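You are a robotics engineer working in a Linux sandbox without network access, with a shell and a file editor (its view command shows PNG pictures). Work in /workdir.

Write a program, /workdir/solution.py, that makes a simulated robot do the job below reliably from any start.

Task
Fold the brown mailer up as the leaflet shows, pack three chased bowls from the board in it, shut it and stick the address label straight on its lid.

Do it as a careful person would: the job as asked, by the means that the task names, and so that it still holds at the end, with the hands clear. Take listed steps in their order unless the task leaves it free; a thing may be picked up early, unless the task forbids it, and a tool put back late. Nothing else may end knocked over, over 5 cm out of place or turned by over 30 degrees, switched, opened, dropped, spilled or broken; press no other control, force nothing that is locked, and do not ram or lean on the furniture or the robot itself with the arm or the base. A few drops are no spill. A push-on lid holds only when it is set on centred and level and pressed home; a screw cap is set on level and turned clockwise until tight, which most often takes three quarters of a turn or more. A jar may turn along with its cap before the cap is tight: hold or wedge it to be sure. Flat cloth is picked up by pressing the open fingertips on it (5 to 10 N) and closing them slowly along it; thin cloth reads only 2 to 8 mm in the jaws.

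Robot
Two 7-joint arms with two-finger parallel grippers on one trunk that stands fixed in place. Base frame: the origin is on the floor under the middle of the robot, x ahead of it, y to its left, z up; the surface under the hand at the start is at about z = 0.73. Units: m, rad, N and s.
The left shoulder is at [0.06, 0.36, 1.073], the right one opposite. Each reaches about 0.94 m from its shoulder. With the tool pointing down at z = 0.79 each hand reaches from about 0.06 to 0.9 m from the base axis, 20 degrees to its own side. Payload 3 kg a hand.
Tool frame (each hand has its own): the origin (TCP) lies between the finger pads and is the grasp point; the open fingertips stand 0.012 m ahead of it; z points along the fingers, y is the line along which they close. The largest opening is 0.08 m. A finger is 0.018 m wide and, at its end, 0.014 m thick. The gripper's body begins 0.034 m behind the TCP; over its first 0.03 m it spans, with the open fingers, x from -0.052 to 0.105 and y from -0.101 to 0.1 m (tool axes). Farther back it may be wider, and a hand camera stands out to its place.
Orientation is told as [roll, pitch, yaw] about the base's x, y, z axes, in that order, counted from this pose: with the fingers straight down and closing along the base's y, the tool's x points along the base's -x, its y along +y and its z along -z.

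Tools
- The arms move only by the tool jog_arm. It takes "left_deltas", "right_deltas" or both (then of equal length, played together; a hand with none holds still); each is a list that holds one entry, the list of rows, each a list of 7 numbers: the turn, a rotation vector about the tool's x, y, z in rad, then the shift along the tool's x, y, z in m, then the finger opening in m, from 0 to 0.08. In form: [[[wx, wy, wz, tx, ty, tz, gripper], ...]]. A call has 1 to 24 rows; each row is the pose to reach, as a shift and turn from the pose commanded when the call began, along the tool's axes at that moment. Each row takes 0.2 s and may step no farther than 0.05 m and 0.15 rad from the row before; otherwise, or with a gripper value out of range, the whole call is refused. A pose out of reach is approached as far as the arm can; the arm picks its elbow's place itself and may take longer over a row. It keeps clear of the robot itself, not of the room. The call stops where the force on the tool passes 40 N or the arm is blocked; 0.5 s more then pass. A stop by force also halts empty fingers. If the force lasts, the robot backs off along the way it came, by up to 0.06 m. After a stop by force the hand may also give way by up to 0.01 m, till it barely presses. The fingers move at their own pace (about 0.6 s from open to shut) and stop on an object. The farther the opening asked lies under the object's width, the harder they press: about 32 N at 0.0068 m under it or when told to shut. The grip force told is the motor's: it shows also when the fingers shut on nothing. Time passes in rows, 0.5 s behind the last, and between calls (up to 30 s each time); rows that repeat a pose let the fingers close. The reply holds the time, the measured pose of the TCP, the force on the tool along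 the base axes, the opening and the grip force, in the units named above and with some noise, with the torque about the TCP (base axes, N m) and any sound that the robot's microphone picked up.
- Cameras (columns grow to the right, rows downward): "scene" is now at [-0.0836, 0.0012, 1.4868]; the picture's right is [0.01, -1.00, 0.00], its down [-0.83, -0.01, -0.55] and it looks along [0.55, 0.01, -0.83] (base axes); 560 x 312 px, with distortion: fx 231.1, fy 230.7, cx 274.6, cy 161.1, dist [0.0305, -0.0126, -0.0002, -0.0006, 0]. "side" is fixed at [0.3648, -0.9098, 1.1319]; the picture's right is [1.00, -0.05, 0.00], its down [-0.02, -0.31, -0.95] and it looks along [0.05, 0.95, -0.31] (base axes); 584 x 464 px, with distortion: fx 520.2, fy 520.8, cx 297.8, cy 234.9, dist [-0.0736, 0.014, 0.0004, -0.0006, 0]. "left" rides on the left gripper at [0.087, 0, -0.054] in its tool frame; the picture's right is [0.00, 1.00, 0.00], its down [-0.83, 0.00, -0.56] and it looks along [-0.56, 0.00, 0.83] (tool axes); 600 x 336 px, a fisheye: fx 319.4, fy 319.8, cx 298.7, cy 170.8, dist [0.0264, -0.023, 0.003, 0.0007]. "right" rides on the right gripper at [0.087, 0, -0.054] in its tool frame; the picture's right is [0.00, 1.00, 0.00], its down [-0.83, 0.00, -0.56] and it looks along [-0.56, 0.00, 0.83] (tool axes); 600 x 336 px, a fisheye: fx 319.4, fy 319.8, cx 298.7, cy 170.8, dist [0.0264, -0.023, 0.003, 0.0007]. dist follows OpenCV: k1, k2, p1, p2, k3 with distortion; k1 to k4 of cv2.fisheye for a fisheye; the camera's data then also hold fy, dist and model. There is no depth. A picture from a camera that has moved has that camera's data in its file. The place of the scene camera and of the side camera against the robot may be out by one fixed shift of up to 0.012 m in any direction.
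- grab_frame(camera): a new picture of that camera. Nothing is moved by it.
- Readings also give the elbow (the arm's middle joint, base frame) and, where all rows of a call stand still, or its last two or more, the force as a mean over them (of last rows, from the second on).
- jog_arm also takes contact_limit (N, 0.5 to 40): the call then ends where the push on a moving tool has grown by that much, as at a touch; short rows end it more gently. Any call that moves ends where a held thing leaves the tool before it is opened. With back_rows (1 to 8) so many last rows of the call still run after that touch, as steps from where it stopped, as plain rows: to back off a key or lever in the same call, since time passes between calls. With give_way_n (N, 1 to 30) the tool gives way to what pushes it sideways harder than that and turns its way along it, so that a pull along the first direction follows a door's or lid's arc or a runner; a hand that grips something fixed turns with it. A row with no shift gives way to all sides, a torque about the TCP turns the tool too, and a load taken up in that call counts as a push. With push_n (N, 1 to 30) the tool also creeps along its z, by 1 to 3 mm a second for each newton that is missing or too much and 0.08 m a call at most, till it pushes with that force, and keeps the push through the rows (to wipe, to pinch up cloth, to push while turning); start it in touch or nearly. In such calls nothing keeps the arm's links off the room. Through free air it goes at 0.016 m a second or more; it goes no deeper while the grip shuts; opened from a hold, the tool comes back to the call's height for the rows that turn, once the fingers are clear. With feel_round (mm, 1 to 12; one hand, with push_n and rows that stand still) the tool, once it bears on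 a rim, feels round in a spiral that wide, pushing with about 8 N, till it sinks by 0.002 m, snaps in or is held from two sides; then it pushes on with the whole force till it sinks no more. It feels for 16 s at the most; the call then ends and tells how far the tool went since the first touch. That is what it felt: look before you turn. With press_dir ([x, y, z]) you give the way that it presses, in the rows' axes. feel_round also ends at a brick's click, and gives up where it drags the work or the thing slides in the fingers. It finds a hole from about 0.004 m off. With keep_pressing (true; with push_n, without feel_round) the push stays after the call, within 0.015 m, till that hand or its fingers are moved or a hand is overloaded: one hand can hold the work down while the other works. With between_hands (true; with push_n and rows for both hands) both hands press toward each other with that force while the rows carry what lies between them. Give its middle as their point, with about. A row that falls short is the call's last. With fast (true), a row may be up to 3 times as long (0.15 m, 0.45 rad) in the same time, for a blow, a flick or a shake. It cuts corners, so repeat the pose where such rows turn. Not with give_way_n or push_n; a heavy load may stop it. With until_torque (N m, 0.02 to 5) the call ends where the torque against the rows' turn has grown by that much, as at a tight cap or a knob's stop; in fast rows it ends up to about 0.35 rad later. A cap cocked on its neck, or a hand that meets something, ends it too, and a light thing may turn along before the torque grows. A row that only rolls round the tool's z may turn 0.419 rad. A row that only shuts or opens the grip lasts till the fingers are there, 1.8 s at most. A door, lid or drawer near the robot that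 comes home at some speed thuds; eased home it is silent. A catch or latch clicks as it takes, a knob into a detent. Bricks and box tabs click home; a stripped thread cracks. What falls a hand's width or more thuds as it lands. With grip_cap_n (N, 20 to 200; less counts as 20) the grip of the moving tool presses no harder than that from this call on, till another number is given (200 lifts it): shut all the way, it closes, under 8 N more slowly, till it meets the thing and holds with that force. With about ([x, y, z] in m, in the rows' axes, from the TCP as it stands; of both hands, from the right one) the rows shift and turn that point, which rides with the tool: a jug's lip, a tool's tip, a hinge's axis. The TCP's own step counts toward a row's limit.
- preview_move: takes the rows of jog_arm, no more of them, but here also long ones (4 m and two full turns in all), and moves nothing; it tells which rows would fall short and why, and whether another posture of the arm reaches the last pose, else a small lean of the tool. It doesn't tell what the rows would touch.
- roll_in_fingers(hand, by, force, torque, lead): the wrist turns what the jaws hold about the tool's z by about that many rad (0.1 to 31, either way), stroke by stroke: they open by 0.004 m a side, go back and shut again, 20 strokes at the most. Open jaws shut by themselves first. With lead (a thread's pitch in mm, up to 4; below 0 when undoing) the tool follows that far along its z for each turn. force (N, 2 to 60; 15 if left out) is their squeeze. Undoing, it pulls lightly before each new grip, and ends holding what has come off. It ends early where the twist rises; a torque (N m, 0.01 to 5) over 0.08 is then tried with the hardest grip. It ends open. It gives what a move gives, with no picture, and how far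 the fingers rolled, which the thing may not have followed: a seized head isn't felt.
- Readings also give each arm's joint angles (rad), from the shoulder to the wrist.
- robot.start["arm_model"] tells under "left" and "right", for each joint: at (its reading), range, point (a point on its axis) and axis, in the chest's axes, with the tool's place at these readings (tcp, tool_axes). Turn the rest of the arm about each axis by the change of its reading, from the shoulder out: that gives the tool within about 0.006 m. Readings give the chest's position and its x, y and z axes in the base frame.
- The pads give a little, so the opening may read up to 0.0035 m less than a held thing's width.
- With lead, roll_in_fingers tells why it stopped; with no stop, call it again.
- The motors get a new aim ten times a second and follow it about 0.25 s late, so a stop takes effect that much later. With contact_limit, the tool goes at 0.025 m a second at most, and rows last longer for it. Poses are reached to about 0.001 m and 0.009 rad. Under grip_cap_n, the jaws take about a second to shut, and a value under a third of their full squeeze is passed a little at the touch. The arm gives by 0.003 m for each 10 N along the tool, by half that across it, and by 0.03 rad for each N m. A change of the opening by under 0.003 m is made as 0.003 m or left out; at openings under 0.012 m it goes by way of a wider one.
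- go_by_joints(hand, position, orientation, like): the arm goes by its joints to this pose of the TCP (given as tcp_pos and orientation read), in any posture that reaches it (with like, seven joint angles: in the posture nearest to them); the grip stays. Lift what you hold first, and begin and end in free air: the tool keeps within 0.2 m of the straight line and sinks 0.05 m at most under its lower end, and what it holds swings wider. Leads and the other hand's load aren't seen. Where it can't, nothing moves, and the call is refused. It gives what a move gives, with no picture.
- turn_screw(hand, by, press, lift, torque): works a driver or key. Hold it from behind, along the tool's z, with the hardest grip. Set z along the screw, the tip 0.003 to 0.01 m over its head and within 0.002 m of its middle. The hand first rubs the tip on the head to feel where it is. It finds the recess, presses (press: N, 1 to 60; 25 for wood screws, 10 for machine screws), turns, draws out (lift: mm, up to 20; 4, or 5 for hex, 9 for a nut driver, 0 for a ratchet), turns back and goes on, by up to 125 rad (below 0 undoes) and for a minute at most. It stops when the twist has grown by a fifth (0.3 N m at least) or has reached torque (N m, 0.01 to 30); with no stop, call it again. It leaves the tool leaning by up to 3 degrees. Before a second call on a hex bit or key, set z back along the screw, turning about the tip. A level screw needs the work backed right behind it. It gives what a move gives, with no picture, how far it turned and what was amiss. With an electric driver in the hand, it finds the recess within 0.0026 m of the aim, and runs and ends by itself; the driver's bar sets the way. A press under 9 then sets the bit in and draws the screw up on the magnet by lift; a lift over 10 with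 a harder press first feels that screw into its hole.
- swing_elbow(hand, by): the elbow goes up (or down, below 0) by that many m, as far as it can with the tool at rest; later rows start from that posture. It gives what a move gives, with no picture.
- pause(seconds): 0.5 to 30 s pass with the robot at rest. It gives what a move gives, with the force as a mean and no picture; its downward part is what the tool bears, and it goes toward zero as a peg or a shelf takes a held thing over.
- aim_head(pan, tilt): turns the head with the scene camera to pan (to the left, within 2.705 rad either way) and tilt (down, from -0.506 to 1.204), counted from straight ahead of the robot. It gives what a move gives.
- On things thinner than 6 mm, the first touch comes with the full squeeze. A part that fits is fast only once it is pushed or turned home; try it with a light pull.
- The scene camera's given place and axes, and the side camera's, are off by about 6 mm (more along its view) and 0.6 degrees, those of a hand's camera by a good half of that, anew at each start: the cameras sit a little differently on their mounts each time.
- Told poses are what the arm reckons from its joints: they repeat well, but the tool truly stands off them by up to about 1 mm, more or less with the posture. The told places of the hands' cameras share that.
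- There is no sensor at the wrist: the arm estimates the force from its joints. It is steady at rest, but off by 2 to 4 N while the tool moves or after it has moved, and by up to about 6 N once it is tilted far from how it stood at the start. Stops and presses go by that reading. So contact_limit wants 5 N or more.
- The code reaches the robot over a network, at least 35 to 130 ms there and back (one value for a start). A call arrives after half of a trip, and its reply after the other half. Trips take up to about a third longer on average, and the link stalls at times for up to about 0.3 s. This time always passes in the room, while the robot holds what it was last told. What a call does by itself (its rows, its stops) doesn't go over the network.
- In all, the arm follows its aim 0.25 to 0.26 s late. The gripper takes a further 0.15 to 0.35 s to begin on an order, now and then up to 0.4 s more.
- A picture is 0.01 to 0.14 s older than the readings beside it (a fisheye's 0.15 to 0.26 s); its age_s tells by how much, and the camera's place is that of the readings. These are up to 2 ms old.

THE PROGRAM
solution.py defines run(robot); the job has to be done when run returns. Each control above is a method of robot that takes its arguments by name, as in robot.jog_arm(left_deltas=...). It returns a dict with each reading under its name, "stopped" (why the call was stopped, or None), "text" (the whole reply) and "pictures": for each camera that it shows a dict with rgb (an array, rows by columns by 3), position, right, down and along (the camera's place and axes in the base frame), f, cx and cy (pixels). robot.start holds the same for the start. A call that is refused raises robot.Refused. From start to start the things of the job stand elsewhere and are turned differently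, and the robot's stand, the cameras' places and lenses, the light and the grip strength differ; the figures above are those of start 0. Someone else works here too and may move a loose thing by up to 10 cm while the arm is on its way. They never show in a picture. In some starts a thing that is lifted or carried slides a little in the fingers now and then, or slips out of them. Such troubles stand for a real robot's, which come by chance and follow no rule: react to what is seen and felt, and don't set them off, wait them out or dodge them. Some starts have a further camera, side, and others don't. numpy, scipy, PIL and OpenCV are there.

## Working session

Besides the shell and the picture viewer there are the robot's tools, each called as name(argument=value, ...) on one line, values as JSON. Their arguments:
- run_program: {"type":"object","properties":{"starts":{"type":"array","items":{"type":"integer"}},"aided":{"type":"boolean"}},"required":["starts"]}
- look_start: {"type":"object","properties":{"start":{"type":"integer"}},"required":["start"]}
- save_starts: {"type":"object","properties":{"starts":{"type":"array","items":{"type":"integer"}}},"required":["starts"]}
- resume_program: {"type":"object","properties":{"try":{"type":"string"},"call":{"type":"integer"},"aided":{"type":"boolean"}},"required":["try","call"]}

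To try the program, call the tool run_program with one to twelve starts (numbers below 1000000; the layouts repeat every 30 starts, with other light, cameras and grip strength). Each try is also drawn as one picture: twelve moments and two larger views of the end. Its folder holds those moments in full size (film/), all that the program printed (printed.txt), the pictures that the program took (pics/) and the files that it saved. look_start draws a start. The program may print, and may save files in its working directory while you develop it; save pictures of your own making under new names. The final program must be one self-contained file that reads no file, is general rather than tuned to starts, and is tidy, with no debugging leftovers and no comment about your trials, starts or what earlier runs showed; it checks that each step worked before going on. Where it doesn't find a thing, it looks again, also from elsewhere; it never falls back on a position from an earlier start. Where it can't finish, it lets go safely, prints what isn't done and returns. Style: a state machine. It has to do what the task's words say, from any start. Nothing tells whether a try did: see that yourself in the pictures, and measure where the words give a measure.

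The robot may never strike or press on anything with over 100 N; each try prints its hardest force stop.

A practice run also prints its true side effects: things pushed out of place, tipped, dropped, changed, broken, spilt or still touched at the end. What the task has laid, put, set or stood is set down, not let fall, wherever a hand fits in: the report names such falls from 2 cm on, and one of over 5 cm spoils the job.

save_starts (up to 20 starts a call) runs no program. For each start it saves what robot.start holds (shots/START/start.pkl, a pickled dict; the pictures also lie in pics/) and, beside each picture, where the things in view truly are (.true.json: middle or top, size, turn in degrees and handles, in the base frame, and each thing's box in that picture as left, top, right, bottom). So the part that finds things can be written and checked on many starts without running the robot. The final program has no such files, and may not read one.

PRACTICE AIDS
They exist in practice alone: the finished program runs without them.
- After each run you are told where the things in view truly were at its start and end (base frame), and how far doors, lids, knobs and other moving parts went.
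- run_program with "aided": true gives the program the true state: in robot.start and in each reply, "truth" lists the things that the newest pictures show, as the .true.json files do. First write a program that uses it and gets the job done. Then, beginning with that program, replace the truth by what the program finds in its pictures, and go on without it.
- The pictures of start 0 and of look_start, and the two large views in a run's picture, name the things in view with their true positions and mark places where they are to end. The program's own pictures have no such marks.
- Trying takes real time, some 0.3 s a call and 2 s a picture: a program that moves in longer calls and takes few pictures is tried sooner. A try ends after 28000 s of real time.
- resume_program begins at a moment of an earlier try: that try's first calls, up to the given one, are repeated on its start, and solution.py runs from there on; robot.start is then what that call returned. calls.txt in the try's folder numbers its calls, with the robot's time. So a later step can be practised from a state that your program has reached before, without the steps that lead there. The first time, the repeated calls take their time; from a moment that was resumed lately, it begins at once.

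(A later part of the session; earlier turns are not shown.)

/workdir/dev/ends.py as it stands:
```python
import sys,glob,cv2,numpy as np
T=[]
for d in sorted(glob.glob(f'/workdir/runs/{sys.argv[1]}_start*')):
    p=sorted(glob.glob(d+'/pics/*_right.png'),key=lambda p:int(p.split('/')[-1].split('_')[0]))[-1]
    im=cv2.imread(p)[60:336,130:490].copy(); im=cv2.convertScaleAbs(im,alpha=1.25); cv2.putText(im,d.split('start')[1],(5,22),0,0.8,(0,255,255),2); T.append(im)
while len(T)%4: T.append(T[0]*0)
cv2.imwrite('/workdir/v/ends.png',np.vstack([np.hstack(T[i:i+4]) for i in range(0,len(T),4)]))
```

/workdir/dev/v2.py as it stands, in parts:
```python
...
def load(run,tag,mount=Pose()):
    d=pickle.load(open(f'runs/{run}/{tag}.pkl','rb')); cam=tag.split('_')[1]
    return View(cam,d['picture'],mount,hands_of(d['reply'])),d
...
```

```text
truly, at the end (base frame, m): brown mailer middle [0.511, -0.003, 0.731], turned -88.0 degrees; chased bowl middle [0.538, -0.05, 0.744], turned -58.0 degrees; brown mailer inside top [0.515, -0.003, 0.733], turned -88.0 degrees; chased bowl middle [0.536, 0.047, 0.744], turned -83.0 degrees; chased bowl middle [0.503, -0.002, 0.744], turned -72.0 degrees; address label middle [0.507, -0.027, 0.784], turned -89.0 degrees; brown mailer left wall top middle [0.508, 0.097, 0.785], turned to 83.5 degrees (shut 90.0, open 0.0); brown mailer right wall top middle [0.514, -0.103, 0.785], turned to 86.6 degrees (shut 90.0, open 0.0); brown mailer left front ear middle [0.475, 0.096, 0.757], turned to 89.5 degrees (shut 90.0, open 0.0); brown mailer right front ear middle [0.48, -0.104, 0.757], turned to 89.5 degrees (shut 90.0, open 0.0); brown mailer left lid wing middle [0.508, 0.09, 0.763], turned to 88.8 degrees (shut 90.0, open 0.0); brown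 mailer left outer wall middle [0.508, 0.101, 0.758], turned to 89.5 degrees (shut 90.0, open 0.0); brown mailer left inner wall middle [0.508, 0.094, 0.759], turned to 95.7 degrees (shut 90.0, open 0.0); brown mailer right lid wing middle [0.513, -0.095, 0.763], turned to 88.8 degrees (shut 90.0, open 0.0); brown mailer right outer wall middle [0.514, -0.106, 0.758], turned to 89.5 degrees (shut 90.0, open 0.0); brown mailer right inner wall middle [0.514, -0.099, 0.759], turned to 92.6 degrees (shut 90.0, open 0.0)
truly, parts that move: brown mailer front wall turns from 90 (shut) to 0 (open) degrees: 0 at the start, -0.1 to 157.1 on the way, 89.4 at the end; brown mailer right front ear turns from 90 (shut) to 0 (open) degrees: -0 at the start, -60.5 to 143.4 on the way, 89.5 at the end; brown mailer right outer wall turns from 90 (shut) to 0 (open) degrees: -0 at the start, -0 to 90.5 on the way, 89.5 at the end; brown mailer left inner wall turns from 90 (shut) to 0 (open) degrees: 0 at the start, 0 to 110.6 on the way, 95.7 at the end; brown mailer right wall top turns from 90 (shut) to 0 (open) degrees: 0 at the start, 0 to 99.3 on the way, 86.6 at the end; brown mailer right inner wall turns from 90 (shut) to 0 (open) degrees: 0 at the start, 0 to 109.9 on the way, 92.6 at the end; brown mailer left front ear turns from 90 (shut) to 0 (open) degrees: -0 at the start, -60.5 to 144.1 on the way, 89.5 at the end; brown mailer left wall top turns from 90 (shut) to 0 (open) degrees: 0 at the start, -0.1 to 99.2 on the way, 83.5 at the end
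find the things, attempt 1
lift the front wall, attempt 1
crease the front wall, attempt 1
start the back crease, attempt 1
lift the back wall, attempt 1
crease the back wall, attempt 1
fold the left ears in, attempt 1
raise the left side, attempt 1
roll the left side in, attempt 1
fold the right ears in, attempt 1
raise the right side, attempt 1
roll the right side in, attempt 1
pack the bowls, attempt 1
fold the tuck flap, attempt 1
fold the left wing, attempt 1
fold the right wing, attempt 1
bend the lid forward, attempt 1
shut the lid, attempt 1
stick the label on, attempt 1

start 144: the program ran to its end; ended at 1133 s after 630 calls; force stops 0; side effects: none; picture: runs/119_start144/film.png
truly, at the start (base frame, m): brown mailer middle [0.501, -0.052, 0.731], turned -74.0 degrees; chased bowl middle [0.473, 0.353, 0.751], turned -107.0 degrees; brown mailer inside top [0.505, -0.051, 0.733], turned -74.0 degrees; chased bowl middle [0.564, 0.325, 0.751], turned -107.0 degrees; chased bowl middle [0.654, 0.296, 0.751], turned -107.0 degrees; address label middle [0.522, -0.368, 0.805], turned -72.0 degrees; brown mailer right outer wall middle [0.538, -0.177, 0.731], turned to -0.0 degrees (shut 90.0, open 0.0); brown mailer front wall middle [0.419, -0.076, 0.731], turned to 0.0 degrees (shut 90.0, open 0.0); brown mailer back wall middle [0.583, -0.028, 0.731], turned to -0.0 degrees (shut 90.0, open 0.0); brown mailer right wall top middle [0.546, -0.206, 0.731], turned to 0.0 degrees (shut 90.0, open 0.0); brown mailer right front ear middle [0.456, -0.197, 0.731], turned to -0.0 degrees (shut 90.0, open 0.0); brown mailer right back ear middle [0.617, -0.149, 0.731], turned to 0.0 degrees (shut 90.0, open 0.0); brown mailer right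 inner wall middle [0.554, -0.234, 0.731], turned to 0.0 degrees (shut 90.0, open 0.0); board middle [0.564, 0.325, 0.735], turned -107.0 degrees; brown mailer left inner wall middle [0.448, 0.129, 0.731], turned to 0.0 degrees (shut 90.0, open 0.0); brown mailer left outer wall middle [0.464, 0.073, 0.731], turned to -0.0 degrees (shut 90.0, open 0.0)
truly, at the end (base frame, m): brown mailer middle [0.514, 0.004, 0.731], turned -86.0 degrees; chased bowl middle [0.541, -0.039, 0.744], turned -92.0 degrees; brown mailer inside top [0.518, 0.004, 0.733], turned -86.0 degrees; chased bowl middle [0.537, 0.054, 0.744], turned -118.0 degrees; chased bowl middle [0.506, 0.008, 0.744], turned -105.0 degrees; address label middle [0.516, -0.019, 0.784], turned -86.0 degrees; brown mailer left wall top middle [0.507, 0.104, 0.785], turned to 87.2 degrees (shut 90.0, open 0.0); brown mailer right wall top middle [0.52, -0.096, 0.785], turned to 82.5 degrees (shut 90.0, open 0.0); brown mailer left front ear middle [0.474, 0.102, 0.757], turned to 89.5 degrees (shut 90.0, open 0.0); brown mailer right front ear middle [0.487, -0.098, 0.757], turned to 89.5 degrees (shut 90.0, open 0.0); brown mailer left lid wing middle [0.508, 0.096, 0.763], turned to 89.6 degrees (shut 90.0, open 0.0); brown mailer left outer wall middle [0.507, 0.107, 0.758], turned to 89.5 degrees (shut 90.0, open 0.0); brown mailer left inner wall middle [0.508, 0.1, 0.759], turned to 92.0 degrees (shut 90.0, open 0.0); brown mailer right lid wing middle [0.519, -0.088, 0.763], turned to 88.8 degrees (shut 90.0, open 0.0); brown mailer right outer wall middle [0.52, -0.099, 0.758], turned to 89.5 degrees (shut 90.0, open 0.0); brown mailer right inner wall middle [0.52, -0.092, 0.759], turned to 96.7 degrees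 (shut 90.0, open 0.0)
truly, parts that move: brown mailer right outer wall turns from 90 (shut) to 0 (open) degrees: -0 at the start, -0 to 90.5 on the way, 89.5 at the end; brown mailer front wall turns from 90 (shut) to 0 (open) degrees: 0 at the start, 0 to 155.2 on the way, 89.4 at the end; brown mailer back wall turns from 90 (shut) to 0 (open) degrees: -0 at the start, -0 to 149.1 on the way, 90.8 at the end; brown mailer right wall top turns from 90 (shut) to 0 (open) degrees: 0 at the start, 0 to 98.8 on the way, 82.5 at the end; brown mailer right front ear turns from 90 (shut) to 0 (open) degrees: -0 at the start, -54.5 to 145 on the way, 89.5 at the end; brown mailer right back ear turns from 90 (shut) to 0 (open) degrees: 0 at the start, -31.5 to 139.1 on the way, 89.5 at the end; brown mailer right inner wall turns from 90 (shut) to 0 (open) degrees: 0 at the start, 0 to 109 on the way, 96.7 at the end; brown mailer left inner wall turns from 90 (shut) to 0 (open) degrees: 0 at the start, 0 to 110.6 on the way, 92 at the end
find the things, attempt 1
lift the front wall, attempt 1
crease the front wall, attempt 1
start the back crease, attempt 1
lift the back wall, attempt 1
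crease the back wall, attempt 1
fold the left ears in, attempt 1
raise the left side, attempt 1
roll the left side in, attempt 1
fold the right ears in, attempt 1
raise the right side, attempt 1
roll the right side in, attempt 1
roll the right side in, attempt 2
pack the bowls, attempt 1
fold the tuck flap, attempt 1
fold the left wing, attempt 1
fold the right wing, attempt 1
bend the lid forward, attempt 1
shut the lid, attempt 1
stick the label on, attempt 1

start 148: the program ran to its end; ended at 1094 s after 573 calls; force stops 0; side effects: none; picture: runs/119_start148/film.png
truly, at the start (base frame, m): brown mailer middle [0.421, 0.069, 0.731], turned -88.0 degrees; chased bowl middle [0.424, 0.43, 0.751], turned -96.0 degrees; brown mailer inside top [0.425, 0.069, 0.733], turned -88.0 degrees; chased bowl middle [0.518, 0.421, 0.751], turned -96.0 degrees; chased bowl middle [0.613, 0.411, 0.751], turned -96.0 degrees; address label middle [0.467, -0.276, 0.805], turned -94.0 degrees; brown mailer right back ear middle [0.508, -0.054, 0.731], turned to 0.0 degrees (shut 90.0, open 0.0); brown mailer right lid wing middle [0.595, -0.037, 0.731], turned to 0.0 degrees (shut 90.0, open 0.0); brown mailer back wall middle [0.506, 0.072, 0.731], turned to -0.0 degrees (shut 90.0, open 0.0); brown mailer right outer wall middle [0.424, -0.061, 0.731], turned to -0.0 degrees (shut 90.0, open 0.0); board middle [0.518, 0.421, 0.735], turned -96.0 degrees; brown mailer lid middle [0.59, 0.074, 0.731], turned to -0.0 degrees (shut 90.0, open 0.0); brown mailer right wall top middle [0.425, -0.091, 0.731], turned to 0.0 degrees (shut 90.0, open 0.0); brown mailer right inner wall middle [0.426, -0.12, 0.731], turned to 0.0 degrees (shut 90.0,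 open 0.0); brown mailer tuck flap middle [0.671, 0.076, 0.731], turned to -0.0 degrees (shut 90.0, open 0.0); brown mailer right front ear middle [0.34, -0.059, 0.731], turned to -0.0 degrees (shut 90.0, open 0.0)
truly, at the end (base frame, m): brown mailer middle [0.516, 0.023, 0.731], turned -89.0 degrees; chased bowl middle [0.542, -0.019, 0.744], turned -83.0 degrees; brown mailer inside top [0.52, 0.023, 0.733], turned -89.0 degrees; chased bowl middle [0.541, 0.077, 0.744], turned -109.0 degrees; chased bowl middle [0.507, 0.026, 0.744], turned -92.0 degrees; address label middle [0.513, 0.0, 0.784], turned -88.0 degrees; brown mailer left wall top middle [0.513, 0.124, 0.785], turned to 88.8 degrees (shut 90.0, open 0.0); brown mailer right wall top middle [0.518, -0.077, 0.785], turned to 88.9 degrees (shut 90.0, open 0.0); brown mailer left front ear middle [0.48, 0.123, 0.757], turned to 89.5 degrees (shut 90.0, open 0.0); brown mailer right front ear middle [0.485, -0.078, 0.757], turned to 89.5 degrees (shut 90.0, open 0.0); brown mailer left lid wing middle [0.513, 0.116, 0.763], turned to 88.8 degrees (shut 90.0, open 0.0); brown mailer left outer wall middle [0.513, 0.127, 0.758], turned to 89.5 degrees (shut 90.0, open 0.0); brown mailer left inner wall middle [0.513, 0.12, 0.759], turned to 90.4 degrees (shut 90.0, open 0.0); brown mailer right lid wing middle [0.518, -0.069, 0.763], turned to 88.8 degrees (shut 90.0, open 0.0); brown mailer right outer wall middle [0.518, -0.08, 0.758], turned to 89.5 degrees (shut 90.0, open 0.0); brown mailer right inner wall middle [0.518, -0.073, 0.759], turned to 90.3 degrees (shut 90.0, open 0.0)
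truly, parts that move: brown mailer right back ear turns from 90 (shut) to 0 (open) degrees: 0 at the start, -34.7 to 134.4 on the way, 89.5 at the end; brown mailer right lid wing turns from 90 (shut) to 0 (open) degrees: 0 at the start, 0 to 152.9 on the way, 88.8 at the end; brown mailer back wall turns from 90 (shut) to 0 (open) degrees: -0 at the start, -0 to 150 on the way, 90.8 at the end; brown mailer right outer wall turns from 90 (shut) to 0 (open) degrees: -0 at the start, -0 to 90.5 on the way, 89.5 at the end; brown mailer lid turns from 90 (shut) to 0 (open) degrees: -0 at the start, -1.4 to 91.5 on the way, 91.5 at the end; brown mailer right wall top turns from 90 (shut) to 0 (open) degrees: 0 at the start, 0 to 99.4 on the way, 88.9 at the end; brown mailer right inner wall turns from 90 (shut) to 0 (open) degrees: 0 at the start, 0 to 105.1 on the way, 90.3 at the end; brown mailer tuck flap turns from 90 (shut) to 0 (open) degrees: -0 at the start, -0.4 to 128.1 on the way, 88 at the end
find the things, attempt 1
lift the front wall, attempt 1
crease the front wall, attempt 1
start the back crease, attempt 1
lift the back wall, attempt 1
crease the back wall, attempt 1
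fold the left ears in, attempt 1
raise the left side, attempt 1
roll the left side in, attempt 1
fold the right ears in, attempt 1
raise the right side, attempt 1
roll the right side in, attempt 1
pack the bowls, attempt 1
fold the tuck flap, attempt 1
fold the left wing, attempt 1
fold the right wing, attempt 1
bend the lid forward, attempt 1
shut the lid, attempt 1
stick the label on, attempt 1

start 149: the program ran to its end; ended at 1051 s after 566 calls; force stops 0; side effects: none; picture: runs/119_start149/film.png
truly, at the start (base frame, m): brown mailer middle [0.448, 0.031, 0.731], turned -118.0 degrees; chased bowl middle [0.51, 0.353, 0.751], turned -116.0 degrees; brown mailer inside top [0.452, 0.029, 0.733], turned -118.0 degrees; chased bowl middle [0.424, 0.396, 0.751], turned -116.0 degrees; chased bowl middle [0.595, 0.311, 0.751], turned -116.0 degrees; address label middle [0.459, -0.396, 0.805], turned -101.0 degrees; brown mailer right lid wing middle [0.546, -0.148, 0.731], turned to 0.0 degrees (shut 90.0, open 0.0); brown mailer right back ear middle [0.463, -0.12, 0.731], turned to 0.0 degrees (shut 90.0, open 0.0); brown mailer back wall middle [0.524, -0.009, 0.731], turned to -0.0 degrees (shut 90.0, open 0.0); brown mailer lid middle [0.597, -0.049, 0.731], turned to -0.0 degrees (shut 90.0, open 0.0); board middle [0.51, 0.353, 0.735], turned -116.0 degrees; brown mailer right outer wall middle [0.387, -0.083, 0.731], turned to -0.0 degrees (shut 90.0, open 0.0); brown mailer tuck flap middle [0.668, -0.087, 0.731], turned to -0.0 degrees (shut 90.0, open 0.0); brown mailer right wall top middle [0.372, -0.11, 0.731], turned to 0.0 degrees (shut 90.0, open 0.0); brown mailer right inner wall middle [0.359, -0.135,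 0.731], turned to 0.0 degrees (shut 90.0, open 0.0); brown mailer left front ear middle [0.433, 0.182, 0.731], turned to -0.0 degrees (shut 90.0, open 0.0)
truly, at the end (base frame, m): brown mailer middle [0.513, -0.003, 0.731], turned -88.0 degrees; chased bowl middle [0.541, -0.046, 0.744], turned -108.0 degrees; brown mailer inside top [0.517, -0.003, 0.733], turned -88.0 degrees; chased bowl middle [0.54, 0.044, 0.744], turned -126.0 degrees; chased bowl middle [0.503, -0.002, 0.744], turned -115.0 degrees; address label middle [0.514, -0.025, 0.784], turned -89.0 degrees; brown mailer left wall top middle [0.509, 0.097, 0.785], turned to 86.1 degrees (shut 90.0, open 0.0); brown mailer right wall top middle [0.516, -0.103, 0.785], turned to 89.9 degrees (shut 90.0, open 0.0); brown mailer left front ear middle [0.476, 0.096, 0.757], turned to 89.5 degrees (shut 90.0, open 0.0); brown mailer right front ear middle [0.483, -0.104, 0.757], turned to 89.5 degrees (shut 90.0, open 0.0); brown mailer left lid wing middle [0.509, 0.089, 0.763], turned to 88.8 degrees (shut 90.0, open 0.0); brown mailer left outer wall middle [0.509, 0.1, 0.758], turned to 89.5 degrees (shut 90.0, open 0.0); brown mailer left inner wall middle [0.509, 0.093, 0.759], turned to 93.1 degrees (shut 90.0, open 0.0); brown mailer right lid wing middle [0.516, -0.095, 0.763], turned to 89.7 degrees (shut 90.0, open 0.0); brown mailer right outer wall middle [0.516, -0.107, 0.758], turned to 89.5 degrees (shut 90.0, open 0.0); brown mailer right inner wall middle [0.516, -0.1, 0.758], turned to 89.3 degrees (shut 90.0, open 0.0)
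truly, parts that move: brown mailer right lid wing turns from 90 (shut) to 0 (open) degrees: 0 at the start, 0 to 154.1 on the way, 89.7 at the end; brown mailer right back ear turns from 90 (shut) to 0 (open) degrees: 0 at the start, -33.8 to 136.3 on the way, 89.5 at the end; brown mailer back wall turns from 90 (shut) to 0 (open) degrees: -0 at the start, -0 to 149.7 on the way, 90.8 at the end; brown mailer lid turns from 90 (shut) to 0 (open) degrees: -0 at the start, -1.6 to 91.5 on the way, 91.5 at the end; brown mailer right outer wall turns from 90 (shut) to 0 (open) degrees: -0 at the start, -0 to 90.5 on the way, 89.5 at the end; brown mailer tuck flap turns from 90 (shut) to 0 (open) degrees: -0 at the start, -1 to 128 on the way, 88 at the end; brown mailer right wall top turns from 90 (shut) to 0 (open) degrees: 0 at the start, 0 to 99.4 on the way, 89.9 at the end; brown mailer right inner wall turns from 90 (shut) to 0 (open) degrees: 0 at the start, 0 to 107.5 on the way, 89.3 at the end
find the things, attempt 1
lift the front wall, attempt 1
crease the front wall, attempt 1
start the back crease, attempt 1
lift the back wall, attempt 1
crease the back wall, attempt 1
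fold the left ears in, attempt 1
raise the left side, attempt 1
roll the left side in, attempt 1
fold the right ears in, attempt 1
raise the right side, attempt 1
roll the right side in, attempt 1
pack the bowls, attempt 1
fold the tuck flap, attempt 1
fold the left wing, attempt 1
fold the right wing, attempt 1
bend the lid forward, attempt 1
shut the lid, attempt 1
stick the label on, attempt 1

start 171: the program ran to its end; ended at 1045 s after 548 calls; force stops 0; side effects: none; picture: runs/119_start171/film.png
truly, at the start (base frame, m): brown mailer middle [0.616, 0.13, 0.731], turned -79.0 degrees; chased bowl middle [0.662, 0.46, 0.751], turned -77.0 degrees; brown mailer inside top [0.62, 0.131, 0.733], turned -79.0 degrees; chased bowl middle [0.755, 0.482, 0.751], turned -77.0 degrees; chased bowl middle [0.847, 0.503, 0.751], turned -77.0 degrees; address label middle [0.7, -0.219, 0.805], turned -83.0 degrees; brown mailer right outer wall middle [0.641, 0.003, 0.731], turned to -0.0 degrees (shut 90.0, open 0.0); brown mailer right wall top middle [0.647, -0.026, 0.731], turned to 0.0 degrees (shut 90.0, open 0.0); brown mailer right front ear middle [0.558, -0.009, 0.731], turned to -0.0 degrees (shut 90.0, open 0.0); brown mailer right inner wall middle [0.653, -0.055, 0.731], turned to 0.0 degrees (shut 90.0, open 0.0); brown mailer right back ear middle [0.723, 0.024, 0.731], turned to 0.0 degrees (shut 90.0, open 0.0); brown mailer front wall middle [0.532, 0.114, 0.731], turned to 0.0 degrees (shut 90.0, open 0.0); brown mailer left front ear middle [0.509, 0.237, 0.731], turned to -0.0 degrees (shut 90.0, open 0.0); brown mailer back wall middle [0.7, 0.147, 0.731], turned to -0.0 degrees (shut 90.0, open 0.0); brown mailer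 left inner wall middle [0.579, 0.316, 0.731], turned to 0.0 degrees (shut 90.0, open 0.0); brown mailer right lid wing middle [0.806, 0.055, 0.731], turned to 0.0 degrees (shut 90.0, open 0.0)
truly, at the end (base frame, m): brown mailer middle [0.59, 0.065, 0.731], turned -87.0 degrees; chased bowl middle [0.618, 0.019, 0.744], turned -58.0 degrees; brown mailer inside top [0.594, 0.065, 0.733], turned -87.0 degrees; chased bowl middle [0.614, 0.114, 0.744], turned -87.0 degrees; chased bowl middle [0.583, 0.064, 0.744], turned -74.0 degrees; address label middle [0.59, 0.042, 0.784], turned -87.0 degrees; brown mailer left wall top middle [0.585, 0.165, 0.785], turned to 84.6 degrees (shut 90.0, open 0.0); brown mailer right wall top middle [0.595, -0.035, 0.785], turned to 86.5 degrees (shut 90.0, open 0.0); brown mailer left front ear middle [0.552, 0.163, 0.757], turned to 89.5 degrees (shut 90.0, open 0.0); brown mailer right front ear middle [0.562, -0.037, 0.757], turned to 89.5 degrees (shut 90.0, open 0.0); brown mailer left lid wing middle [0.585, 0.157, 0.763], turned to 88.9 degrees (shut 90.0, open 0.0); brown mailer left outer wall middle [0.585, 0.168, 0.758], turned to 89.5 degrees (shut 90.0, open 0.0); brown mailer left inner wall middle [0.585, 0.161, 0.759], turned to 94.6 degrees (shut 90.0, open 0.0); brown mailer right lid wing middle [0.595, -0.027, 0.763], turned to 88.8 degrees (shut 90.0, open 0.0); brown mailer right outer wall middle [0.595, -0.039, 0.758], turned to 89.5 degrees (shut 90.0, open 0.0); brown mailer right inner wall middle [0.595, -0.031, 0.759], turned to 92.7 degrees (shut 90.0, open 0.0)
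truly, parts that move: brown mailer right outer wall turns from 90 (shut) to 0 (open) degrees: -0 at the start, -0 to 90.5 on the way, 89.5 at the end; brown mailer right wall top turns from 90 (shut) to 0 (open) degrees: 0 at the start, 0 to 99.3 on the way, 86.5 at the end; brown mailer right front ear turns from 90 (shut) to 0 (open) degrees: -0 at the start, -56 to 144.5 on the way, 89.5 at the end; brown mailer right inner wall turns from 90 (shut) to 0 (open) degrees: 0 at the start, 0 to 108.3 on the way, 92.7 at the end; brown mailer right back ear turns from 90 (shut) to 0 (open) degrees: 0 at the start, -27.8 to 137.4 on the way, 89.5 at the end; brown mailer front wall turns from 90 (shut) to 0 (open) degrees: 0 at the start, -0.1 to 155.7 on the way, 89.4 at the end; brown mailer left front ear turns from 90 (shut) to 0 (open) degrees: -0 at the start, -56 to 144 on the way, 89.5 at the end; brown mailer back wall turns from 90 (shut) to 0 (open) degrees: -0 at the start, -0 to 148.1 on the way, 90.8 at the end
find the things, attempt 1
lift the front wall, attempt 1
crease the front wall, attempt 1
start the back crease, attempt 1
lift the back wall, attempt 1
crease the back wall, attempt 1
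fold the left ears in, attempt 1
raise the left side, attempt 1
roll the left side in, attempt 1
fold the right ears in, attempt 1
raise the right side, attempt 1
roll the right side in, attempt 1
pack the bowls, attempt 1
fold the tuck flap, attempt 1
fold the left wing, attempt 1
fold the right wing, attempt 1
bend the lid forward, attempt 1
shut the lid, attempt 1
stick the label on, attempt 1
```

```bash
cd /workdir && python3 dev/ends.py 119; tail -30 runs/119_start159/calls.txt | cut -c1-220; ls runs/119_start159 runs/119_start159/pics | tail -40; grep -n "def pack" -A75 src/e_job.py
```

```text
403 748.5 s jog_arm
404 750.1 s go_by_joints
405 752.2 s go_by_joints
406 753.7 s go_by_joints
407 755.5 s go_by_joints
408 756.6 s pause
409 756.6 s grab_frame
410 756.8 s grab_frame
411 760.5 s go_by_joints
412 762.6 s go_by_joints
413 763.7 s pause
414 763.8 s grab_frame
415 763.9 s grab_frame
416 769.5 s jog_arm
417 772.1 s go_by_joints
418 773.6 s go_by_joints
419 776.0 s go_by_joints
420 776.8 s jog_arm
421 777.8 s pause
422 777.9 s grab_frame
423 779.9 s jog_arm
424 780.6 s jog_arm
425 782.4 s jog_arm
426 784.7 s go_by_joints
427 786.9 s go_by_joints
428 788.6 s go_by_joints
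429 790.3 s go_by_joints
430 791.4 s pause
431 791.5 s grab_frame
432 791.6 s grab_frame
383_right.json
383_right.png
389_left.json
389_left.png
392_left.json
392_left.png
405_left.json
405_left.png
406_right.json
406_right.png
412_left.json
412_left.png
415_left.json
415_left.png
428_left.json
428_left.png
429_right.json
429_right.png
434_left.json
434_left.png
439_left.json
439_left.png
443_left.json
443_left.png
447_left.json
447_left.png
456_right.json
456_right.png
457_left.json
457_left.png
461_left.json
461_left.png
462_right.json
462_right.png
470_left.json
470_left.png
479_right.json
479_right.png
480_left.json
480_left.png
555:    def pack(self):
556-        self.travel(RIGHT, place((320, self.box.p[1], SAFE_HEIGHT), attitude(RIGHT, -45)))
557-        if self.attempt:
558-            self.look_into_box()
559-        for _ in range(3 - len(self.scene.packed)):
560-            count = len(self.scene.packed)
561-            self.pack_bowl(*BOWL_PLACES[count])
562-            self.look_into_box()
563-            if len(self.scene.packed) <= count:
564-                raise Failed("the bowl is not in the mailer")
565-
566-    def look_into_box(self):
567-        self.travel(LEFT, self.at((0, -30, 120), attitude(LEFT, -90)))
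568-        views = self.scene.views(LEFT, RIGHT)
569-        self.scene.follow(views, [])
570-        self.scene.find_packed_bowls(views[0])
571-        self.go({LEFT: [self.at((-260, -40, 150), attitude(LEFT, -90))]})
572-
573-    def find_bowl(self):
574-        """Brings the open left hand over the nearest loose bowl, and returns the middle of its rim."""
575-        R = attitude(LEFT, -90)
576-        lookouts = [self.scene.board((0, y, 220)) for y in (-60, 90)] + [self.box((-200, -40, 220))]
577-        bowl = None
578-        for _ in range(8):
579-            if not self.scene.loose and not lookouts:
580-                break
581-            if bowl is not None and not is_apart(bowl, self.scene.loose):
582-                target = min(self.scene.loose, key=lambda other: np.linalg.norm(other - bowl))
583-                if height < 100:
584-                    return target
585-                bowl, height = target, 75
586-                self.go({LEFT: [upright_or_leaning(LEFT, (*bowl[:2], height + TIP))]})
587-            else:
588-                bowl, height = min(self.scene.loose, key=lambda p: p[1], default=None), 150
589-                point = lookouts.pop(0) if bowl is None else (bowl[0], bowl[1] - 20, height)
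590-                self.travel(LEFT, place(clear_of_shoulder(LEFT, point), R))
591-                self.arms.grip(LEFT, 80)
592-            self.scene.find_loose_bowls(*self.scene.views(LEFT))
593-        raise Failed("no loose bowl is to be seen")
594-
595:    def pack_bowl(self, spot, corner):
596-        R = attitude(LEFT, -90)
597-
598-        def inside(x, y, z):
599-            return self.at((x, y, z), R)
600-
601-        def above(z):
602-            return upright_or_leaning(LEFT, (*bowl[:2], z + TIP))
603-
604-        bowl = self.find_bowl()
605-        self.go({LEFT: [above(55), above(bowl[2] - 11)]}, 15)
606-        self.arms.seize(LEFT, "bowl", 46, 58)
607-        self.scene.loose = [other for other in self.scene.loose if other is not bowl]
608-        x, y = spot
609-        abreast = place((min(bowl[0], self.box.p[0] - 240), self.box((0, y, 0))[1], 54), R)
610-        self.work({LEFT: [above(54), abreast, inside(-160, y, 54), inside(-150, y, 80), inside(x, y, 80),
611-                          inside(x, y, 22)]}, 35, bears=())
612-        self.work({LEFT: [inside(x, y, 13)]}, 1.5)
613-        self.arms.grip(LEFT, 62)
614-        self.go({LEFT: [inside(x, y, 45)]}, 20)
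615-        if corner:
616-            self.go({LEFT: [24, inside(x, y, 46), inside(x, y - 40, 45), inside(x, y - 40, 14)]}, 15)
617-            self.work({LEFT: [inside(x, y - 30, 14), inside(corner[0], corner[1] - 33, 14)]}, 6)
618-            self.go({LEFT: [inside(corner[0], corner[1] - 40, 14)]}, 6)
619-        self.go({LEFT: [inside(x, -30, 100), 80, inside(0, -30, 120)]})
620-
621-    # ---- tuck flap, wings and lid
622-
623-    def fold_tuck(self):
624-        self.hold_wall(RIGHT)
625-        if self.attempt:
626-            self.look_at_tuck()
627-        if self.angles["tuck"] < TUCK_STARTED:
628-            self.start_tuck()
629-            self.look_at_tuck()
630-        if self.angles["tuck"] < TUCK_STARTED:
631-            raise Failed("the tuck flap has not taken a bend")
632-        self.push_tuck_over()
633-        self.look_at_tuck()
634-        self.rest(LEFT)
635-        self.let_go(RIGHT, 40)
636-
637-    def look_at_tuck(self):
638-        """The tuck flap stands too high to be seen from the perches."""
639-        self.travel(LEFT, self.at((-60, 40, SAFE_HEIGHT + 25), attitude(LEFT, 0)))
640-        self.arms.grip(LEFT, 80)
641-        if not self.scene.follow(self.scene.views(LEFT), ["tuck", "lid"], held=True):
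642-            raise Failed("the tuck flap is not to be seen")
643-        if self.angles["lid"] < 7:
644-            self.angles["lid"] = 0
645-
646-    def start_tuck(self):
647-        def pinched(first, last, size):
648-            return [self.lid @ tuck_pinch(angle) for angle in steps(first, last, size)]
649-
650-        first = self.angles["tuck"]
651-        pose = self.lid @ tuck_pinch(first)
652-        self.travel(LEFT, pose @ Pose((0, 0, -60)))
653-        self.go({LEFT: [40, pose]}, 15)
654-        self.arms.seize(LEFT, "tuck flap", 1, 11)
655-        self.work({LEFT: pinched(first, 62, 4)})
656-        self.wait(3)
657-        self.work({LEFT: pinched(62, 31, 6)})
658-        self.angles["tuck"] = 31
659-        self.arms.grip(LEFT, 30)
660-        clear = self.arms[LEFT].aim @ Pose((0, 0, -45))
661-        self.go({LEFT: [clear, clear.shifted(0, 0, 45)]}, 20)
662-
663-    def push_tuck_over(self):
664-        first = min(self.angles["tuck"], 50) - 13
665-        start, end = self.lid @ tuck_push(first), self.lid @ tuck_push(125)
666-        self.go({LEFT: [30, start.shifted(0, 0, 45), start]}, 15)
667-        self.work({LEFT: [self.lid @ tuck_push(angle) for angle in steps(first, 125, 6)]}, 6)
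668-        self.wait(5)
669-        self.work({LEFT: [80, self.outward(end, LEFT, 0, -16, 0)]}, GENTLE)
670-        self.angles["tuck"] = springs_back_to(125)
```

View /workdir/v/ends.png

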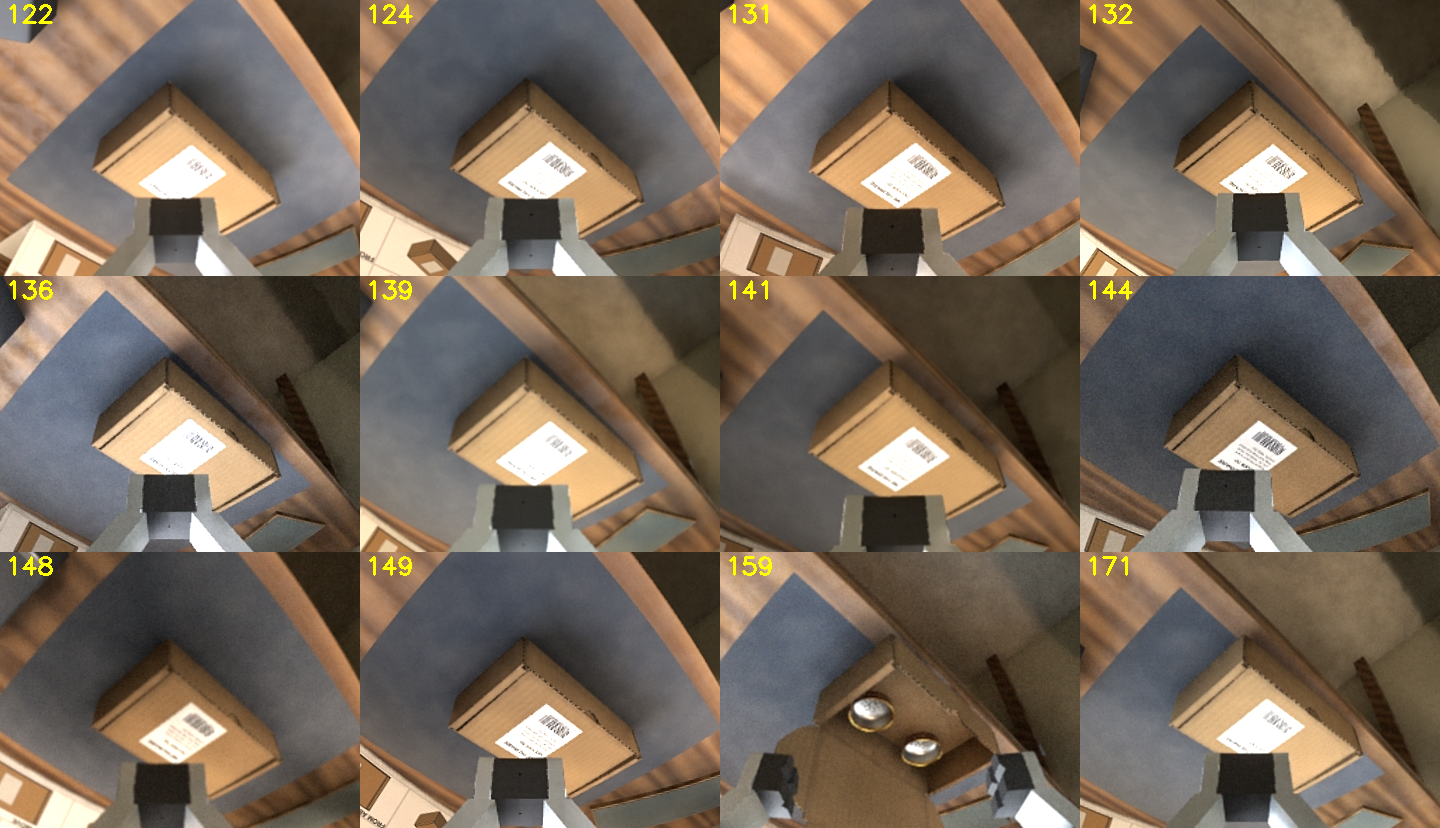

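View /workdir/runs/119_start159/film.png

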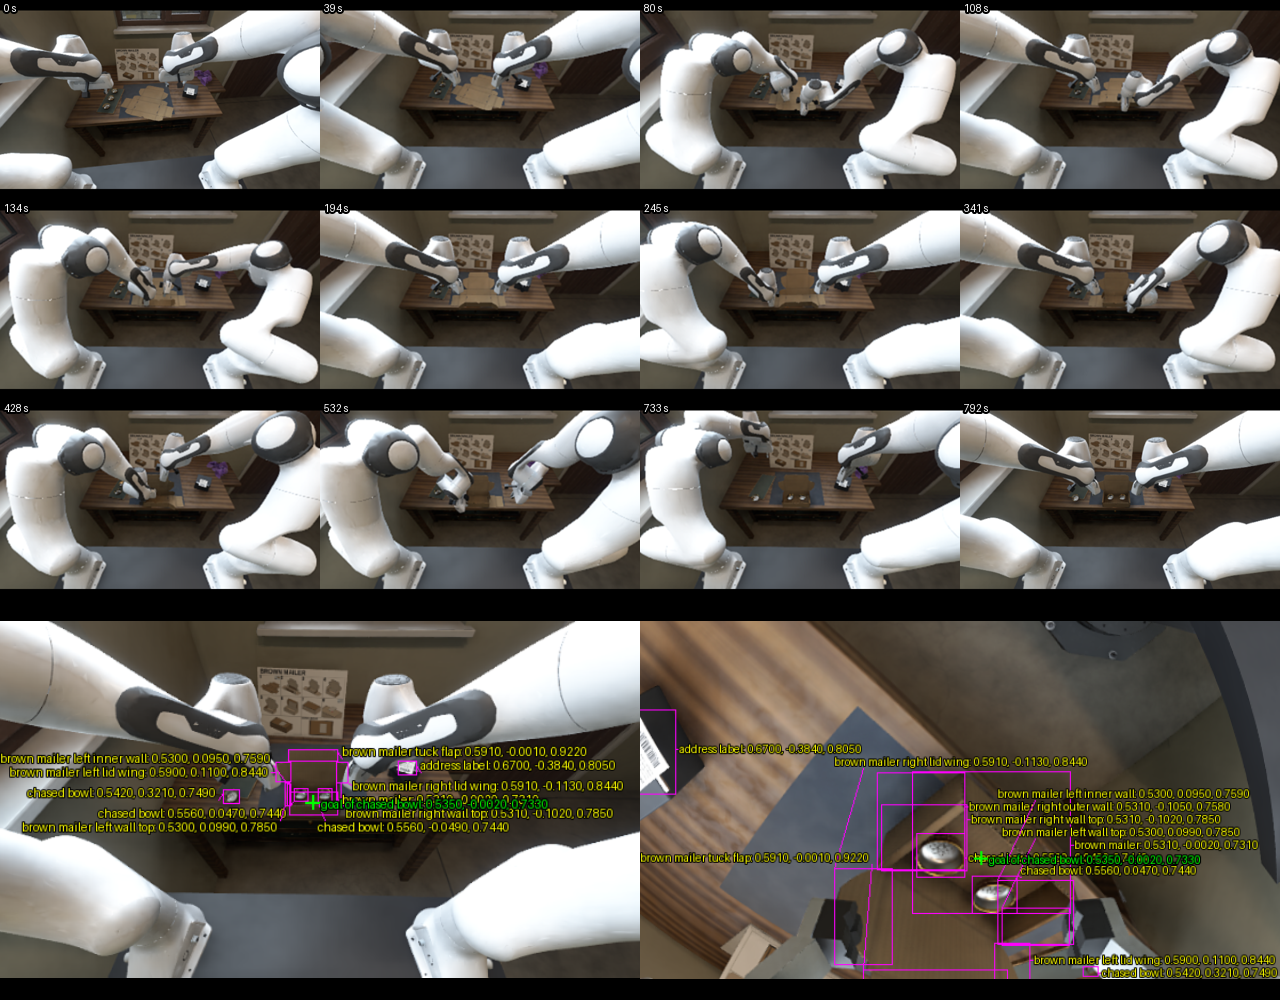

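```bash
cd /workdir && sed -n 385,432p runs/119_start159/calls.txt | tr '\n' ';'; echo; grep -n "def find_loose_bowls" -B2 -A50 src/d_scene.py; grep -n "def find_bowls\|def rims\|def rim_\|def is_apart\|def upright_or_leaning\|def clear_of_shoulder" src/*.py; python3 - <<'E'
from PIL import Image, ImageDraw
import json
ns=[412,415,428,434,439,443,447,457,461,470]
im=Image.new('RGB',(1800,336*4))
for i,n in enumerate(ns):
    p=Image.open(f'runs/119_start159/pics/{n}_left.png').convert('RGB')
    j=json.load(open(f'runs/119_start159/pics/{n}_left.json'))
    ImageDraw.Draw(p).text((5,5),f"{n} {[round(v,3) for v in j['position']]}",fill='yellow')
    im.paste(p,(600*(i%3),336*(i//3)))
im.save('v/s159.png')
E
```

```text
385 727.8 s go_by_joints;386 728.6 s jog_arm;387 729.7 s pause;388 729.8 s grab_frame;389 732.8 s go_by_joints;390 733.5 s jog_arm;391 734.6 s pause;392 734.7 s grab_frame;393 737.9 s go_by_joints;394 738.7 s jog_arm;395 739.8 s pause;396 739.8 s grab_frame;397 741.9 s go_by_joints;398 742.6 s jog_arm;399 743.7 s pause;400 743.8 s grab_frame;401 745.9 s jog_arm;402 746.7 s jog_arm;403 748.5 s jog_arm;404 750.1 s go_by_joints;405 752.2 s go_by_joints;406 753.7 s go_by_joints;407 755.5 s go_by_joints;408 756.6 s pause;409 756.6 s grab_frame;410 756.8 s grab_frame;411 760.5 s go_by_joints;412 762.6 s go_by_joints;413 763.7 s pause;414 763.8 s grab_frame;415 763.9 s grab_frame;416 769.5 s jog_arm;417 772.1 s go_by_joints;418 773.6 s go_by_joints;419 776.0 s go_by_joints;420 776.8 s jog_arm;421 777.8 s pause;422 777.9 s grab_frame;423 779.9 s jog_arm;424 780.6 s jog_arm;425 782.4 s jog_arm;426 784.7 s go_by_joints;427 786.9 s go_by_joints;428 788.6 s go_by_joints;429 790.3 s go_by_joints;430 791.4 s pause;431 791.5 s grab_frame;432 791.6 s grab_frame;
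185-        return rims
186-
187:    def find_loose_bowls(self, view):
188-        """Updates the bowls outside the mailer, as far as the view covers them."""
189-        def covered(bowl):
190-            return distance_to(flat(x, y), reach, bowl) < 0 and view.shows(bowl + circle(BOWL_RADIUS)).mean() > 0.8
191-
192-        x, y, _ = view.pose((0, 0, view.pose.p[2])) + (0, 40, 0)
193-        reach, seen = (200, 180), []
194-        for z in (BOARD_HEIGHT, 0):
195-            seen += [rim for rim in self.bowls_in(view, (x, y, z + BOWL_HEIGHT), reach)
196-                     if (distance_to(self.board, BOARD, rim) < 0) == (z > 0)
197-                     and rim[1] > self.edge and not self.is_inside(rim) and is_apart(rim, seen)]
198-        self.loose = seen + [bowl for bowl in self.loose if is_apart(bowl, seen) and not covered(bowl)]
199-
200-    def find_packed_bowls(self, view):
201-        rims = self.bowls_in(view, self.box((0, 0, CARD + BOWL_HEIGHT)), (76, 44))
202-        self.packed = [self.box.inverse()(rim) for rim in rims if self.is_inside(rim)]
203-
204-    def find_label(self, views, near, reach):
205-        """The label's pose within reach of `near` and in its plane, or None."""
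206-        views = [view.of_white().about(near) for view in views]
207-        label = locate(in_all(views, LABEL_RIM), Pose(), reach, np.arange(-40, 41, 8), 6)
208-        return label and near @ label
src/b_arms.py:41:def clear_of_shoulder(side, point):
src/b_arms.py:47:def upright_or_leaning(side, point):
src/d_scene.py:33:def is_apart(bowl, others):
```

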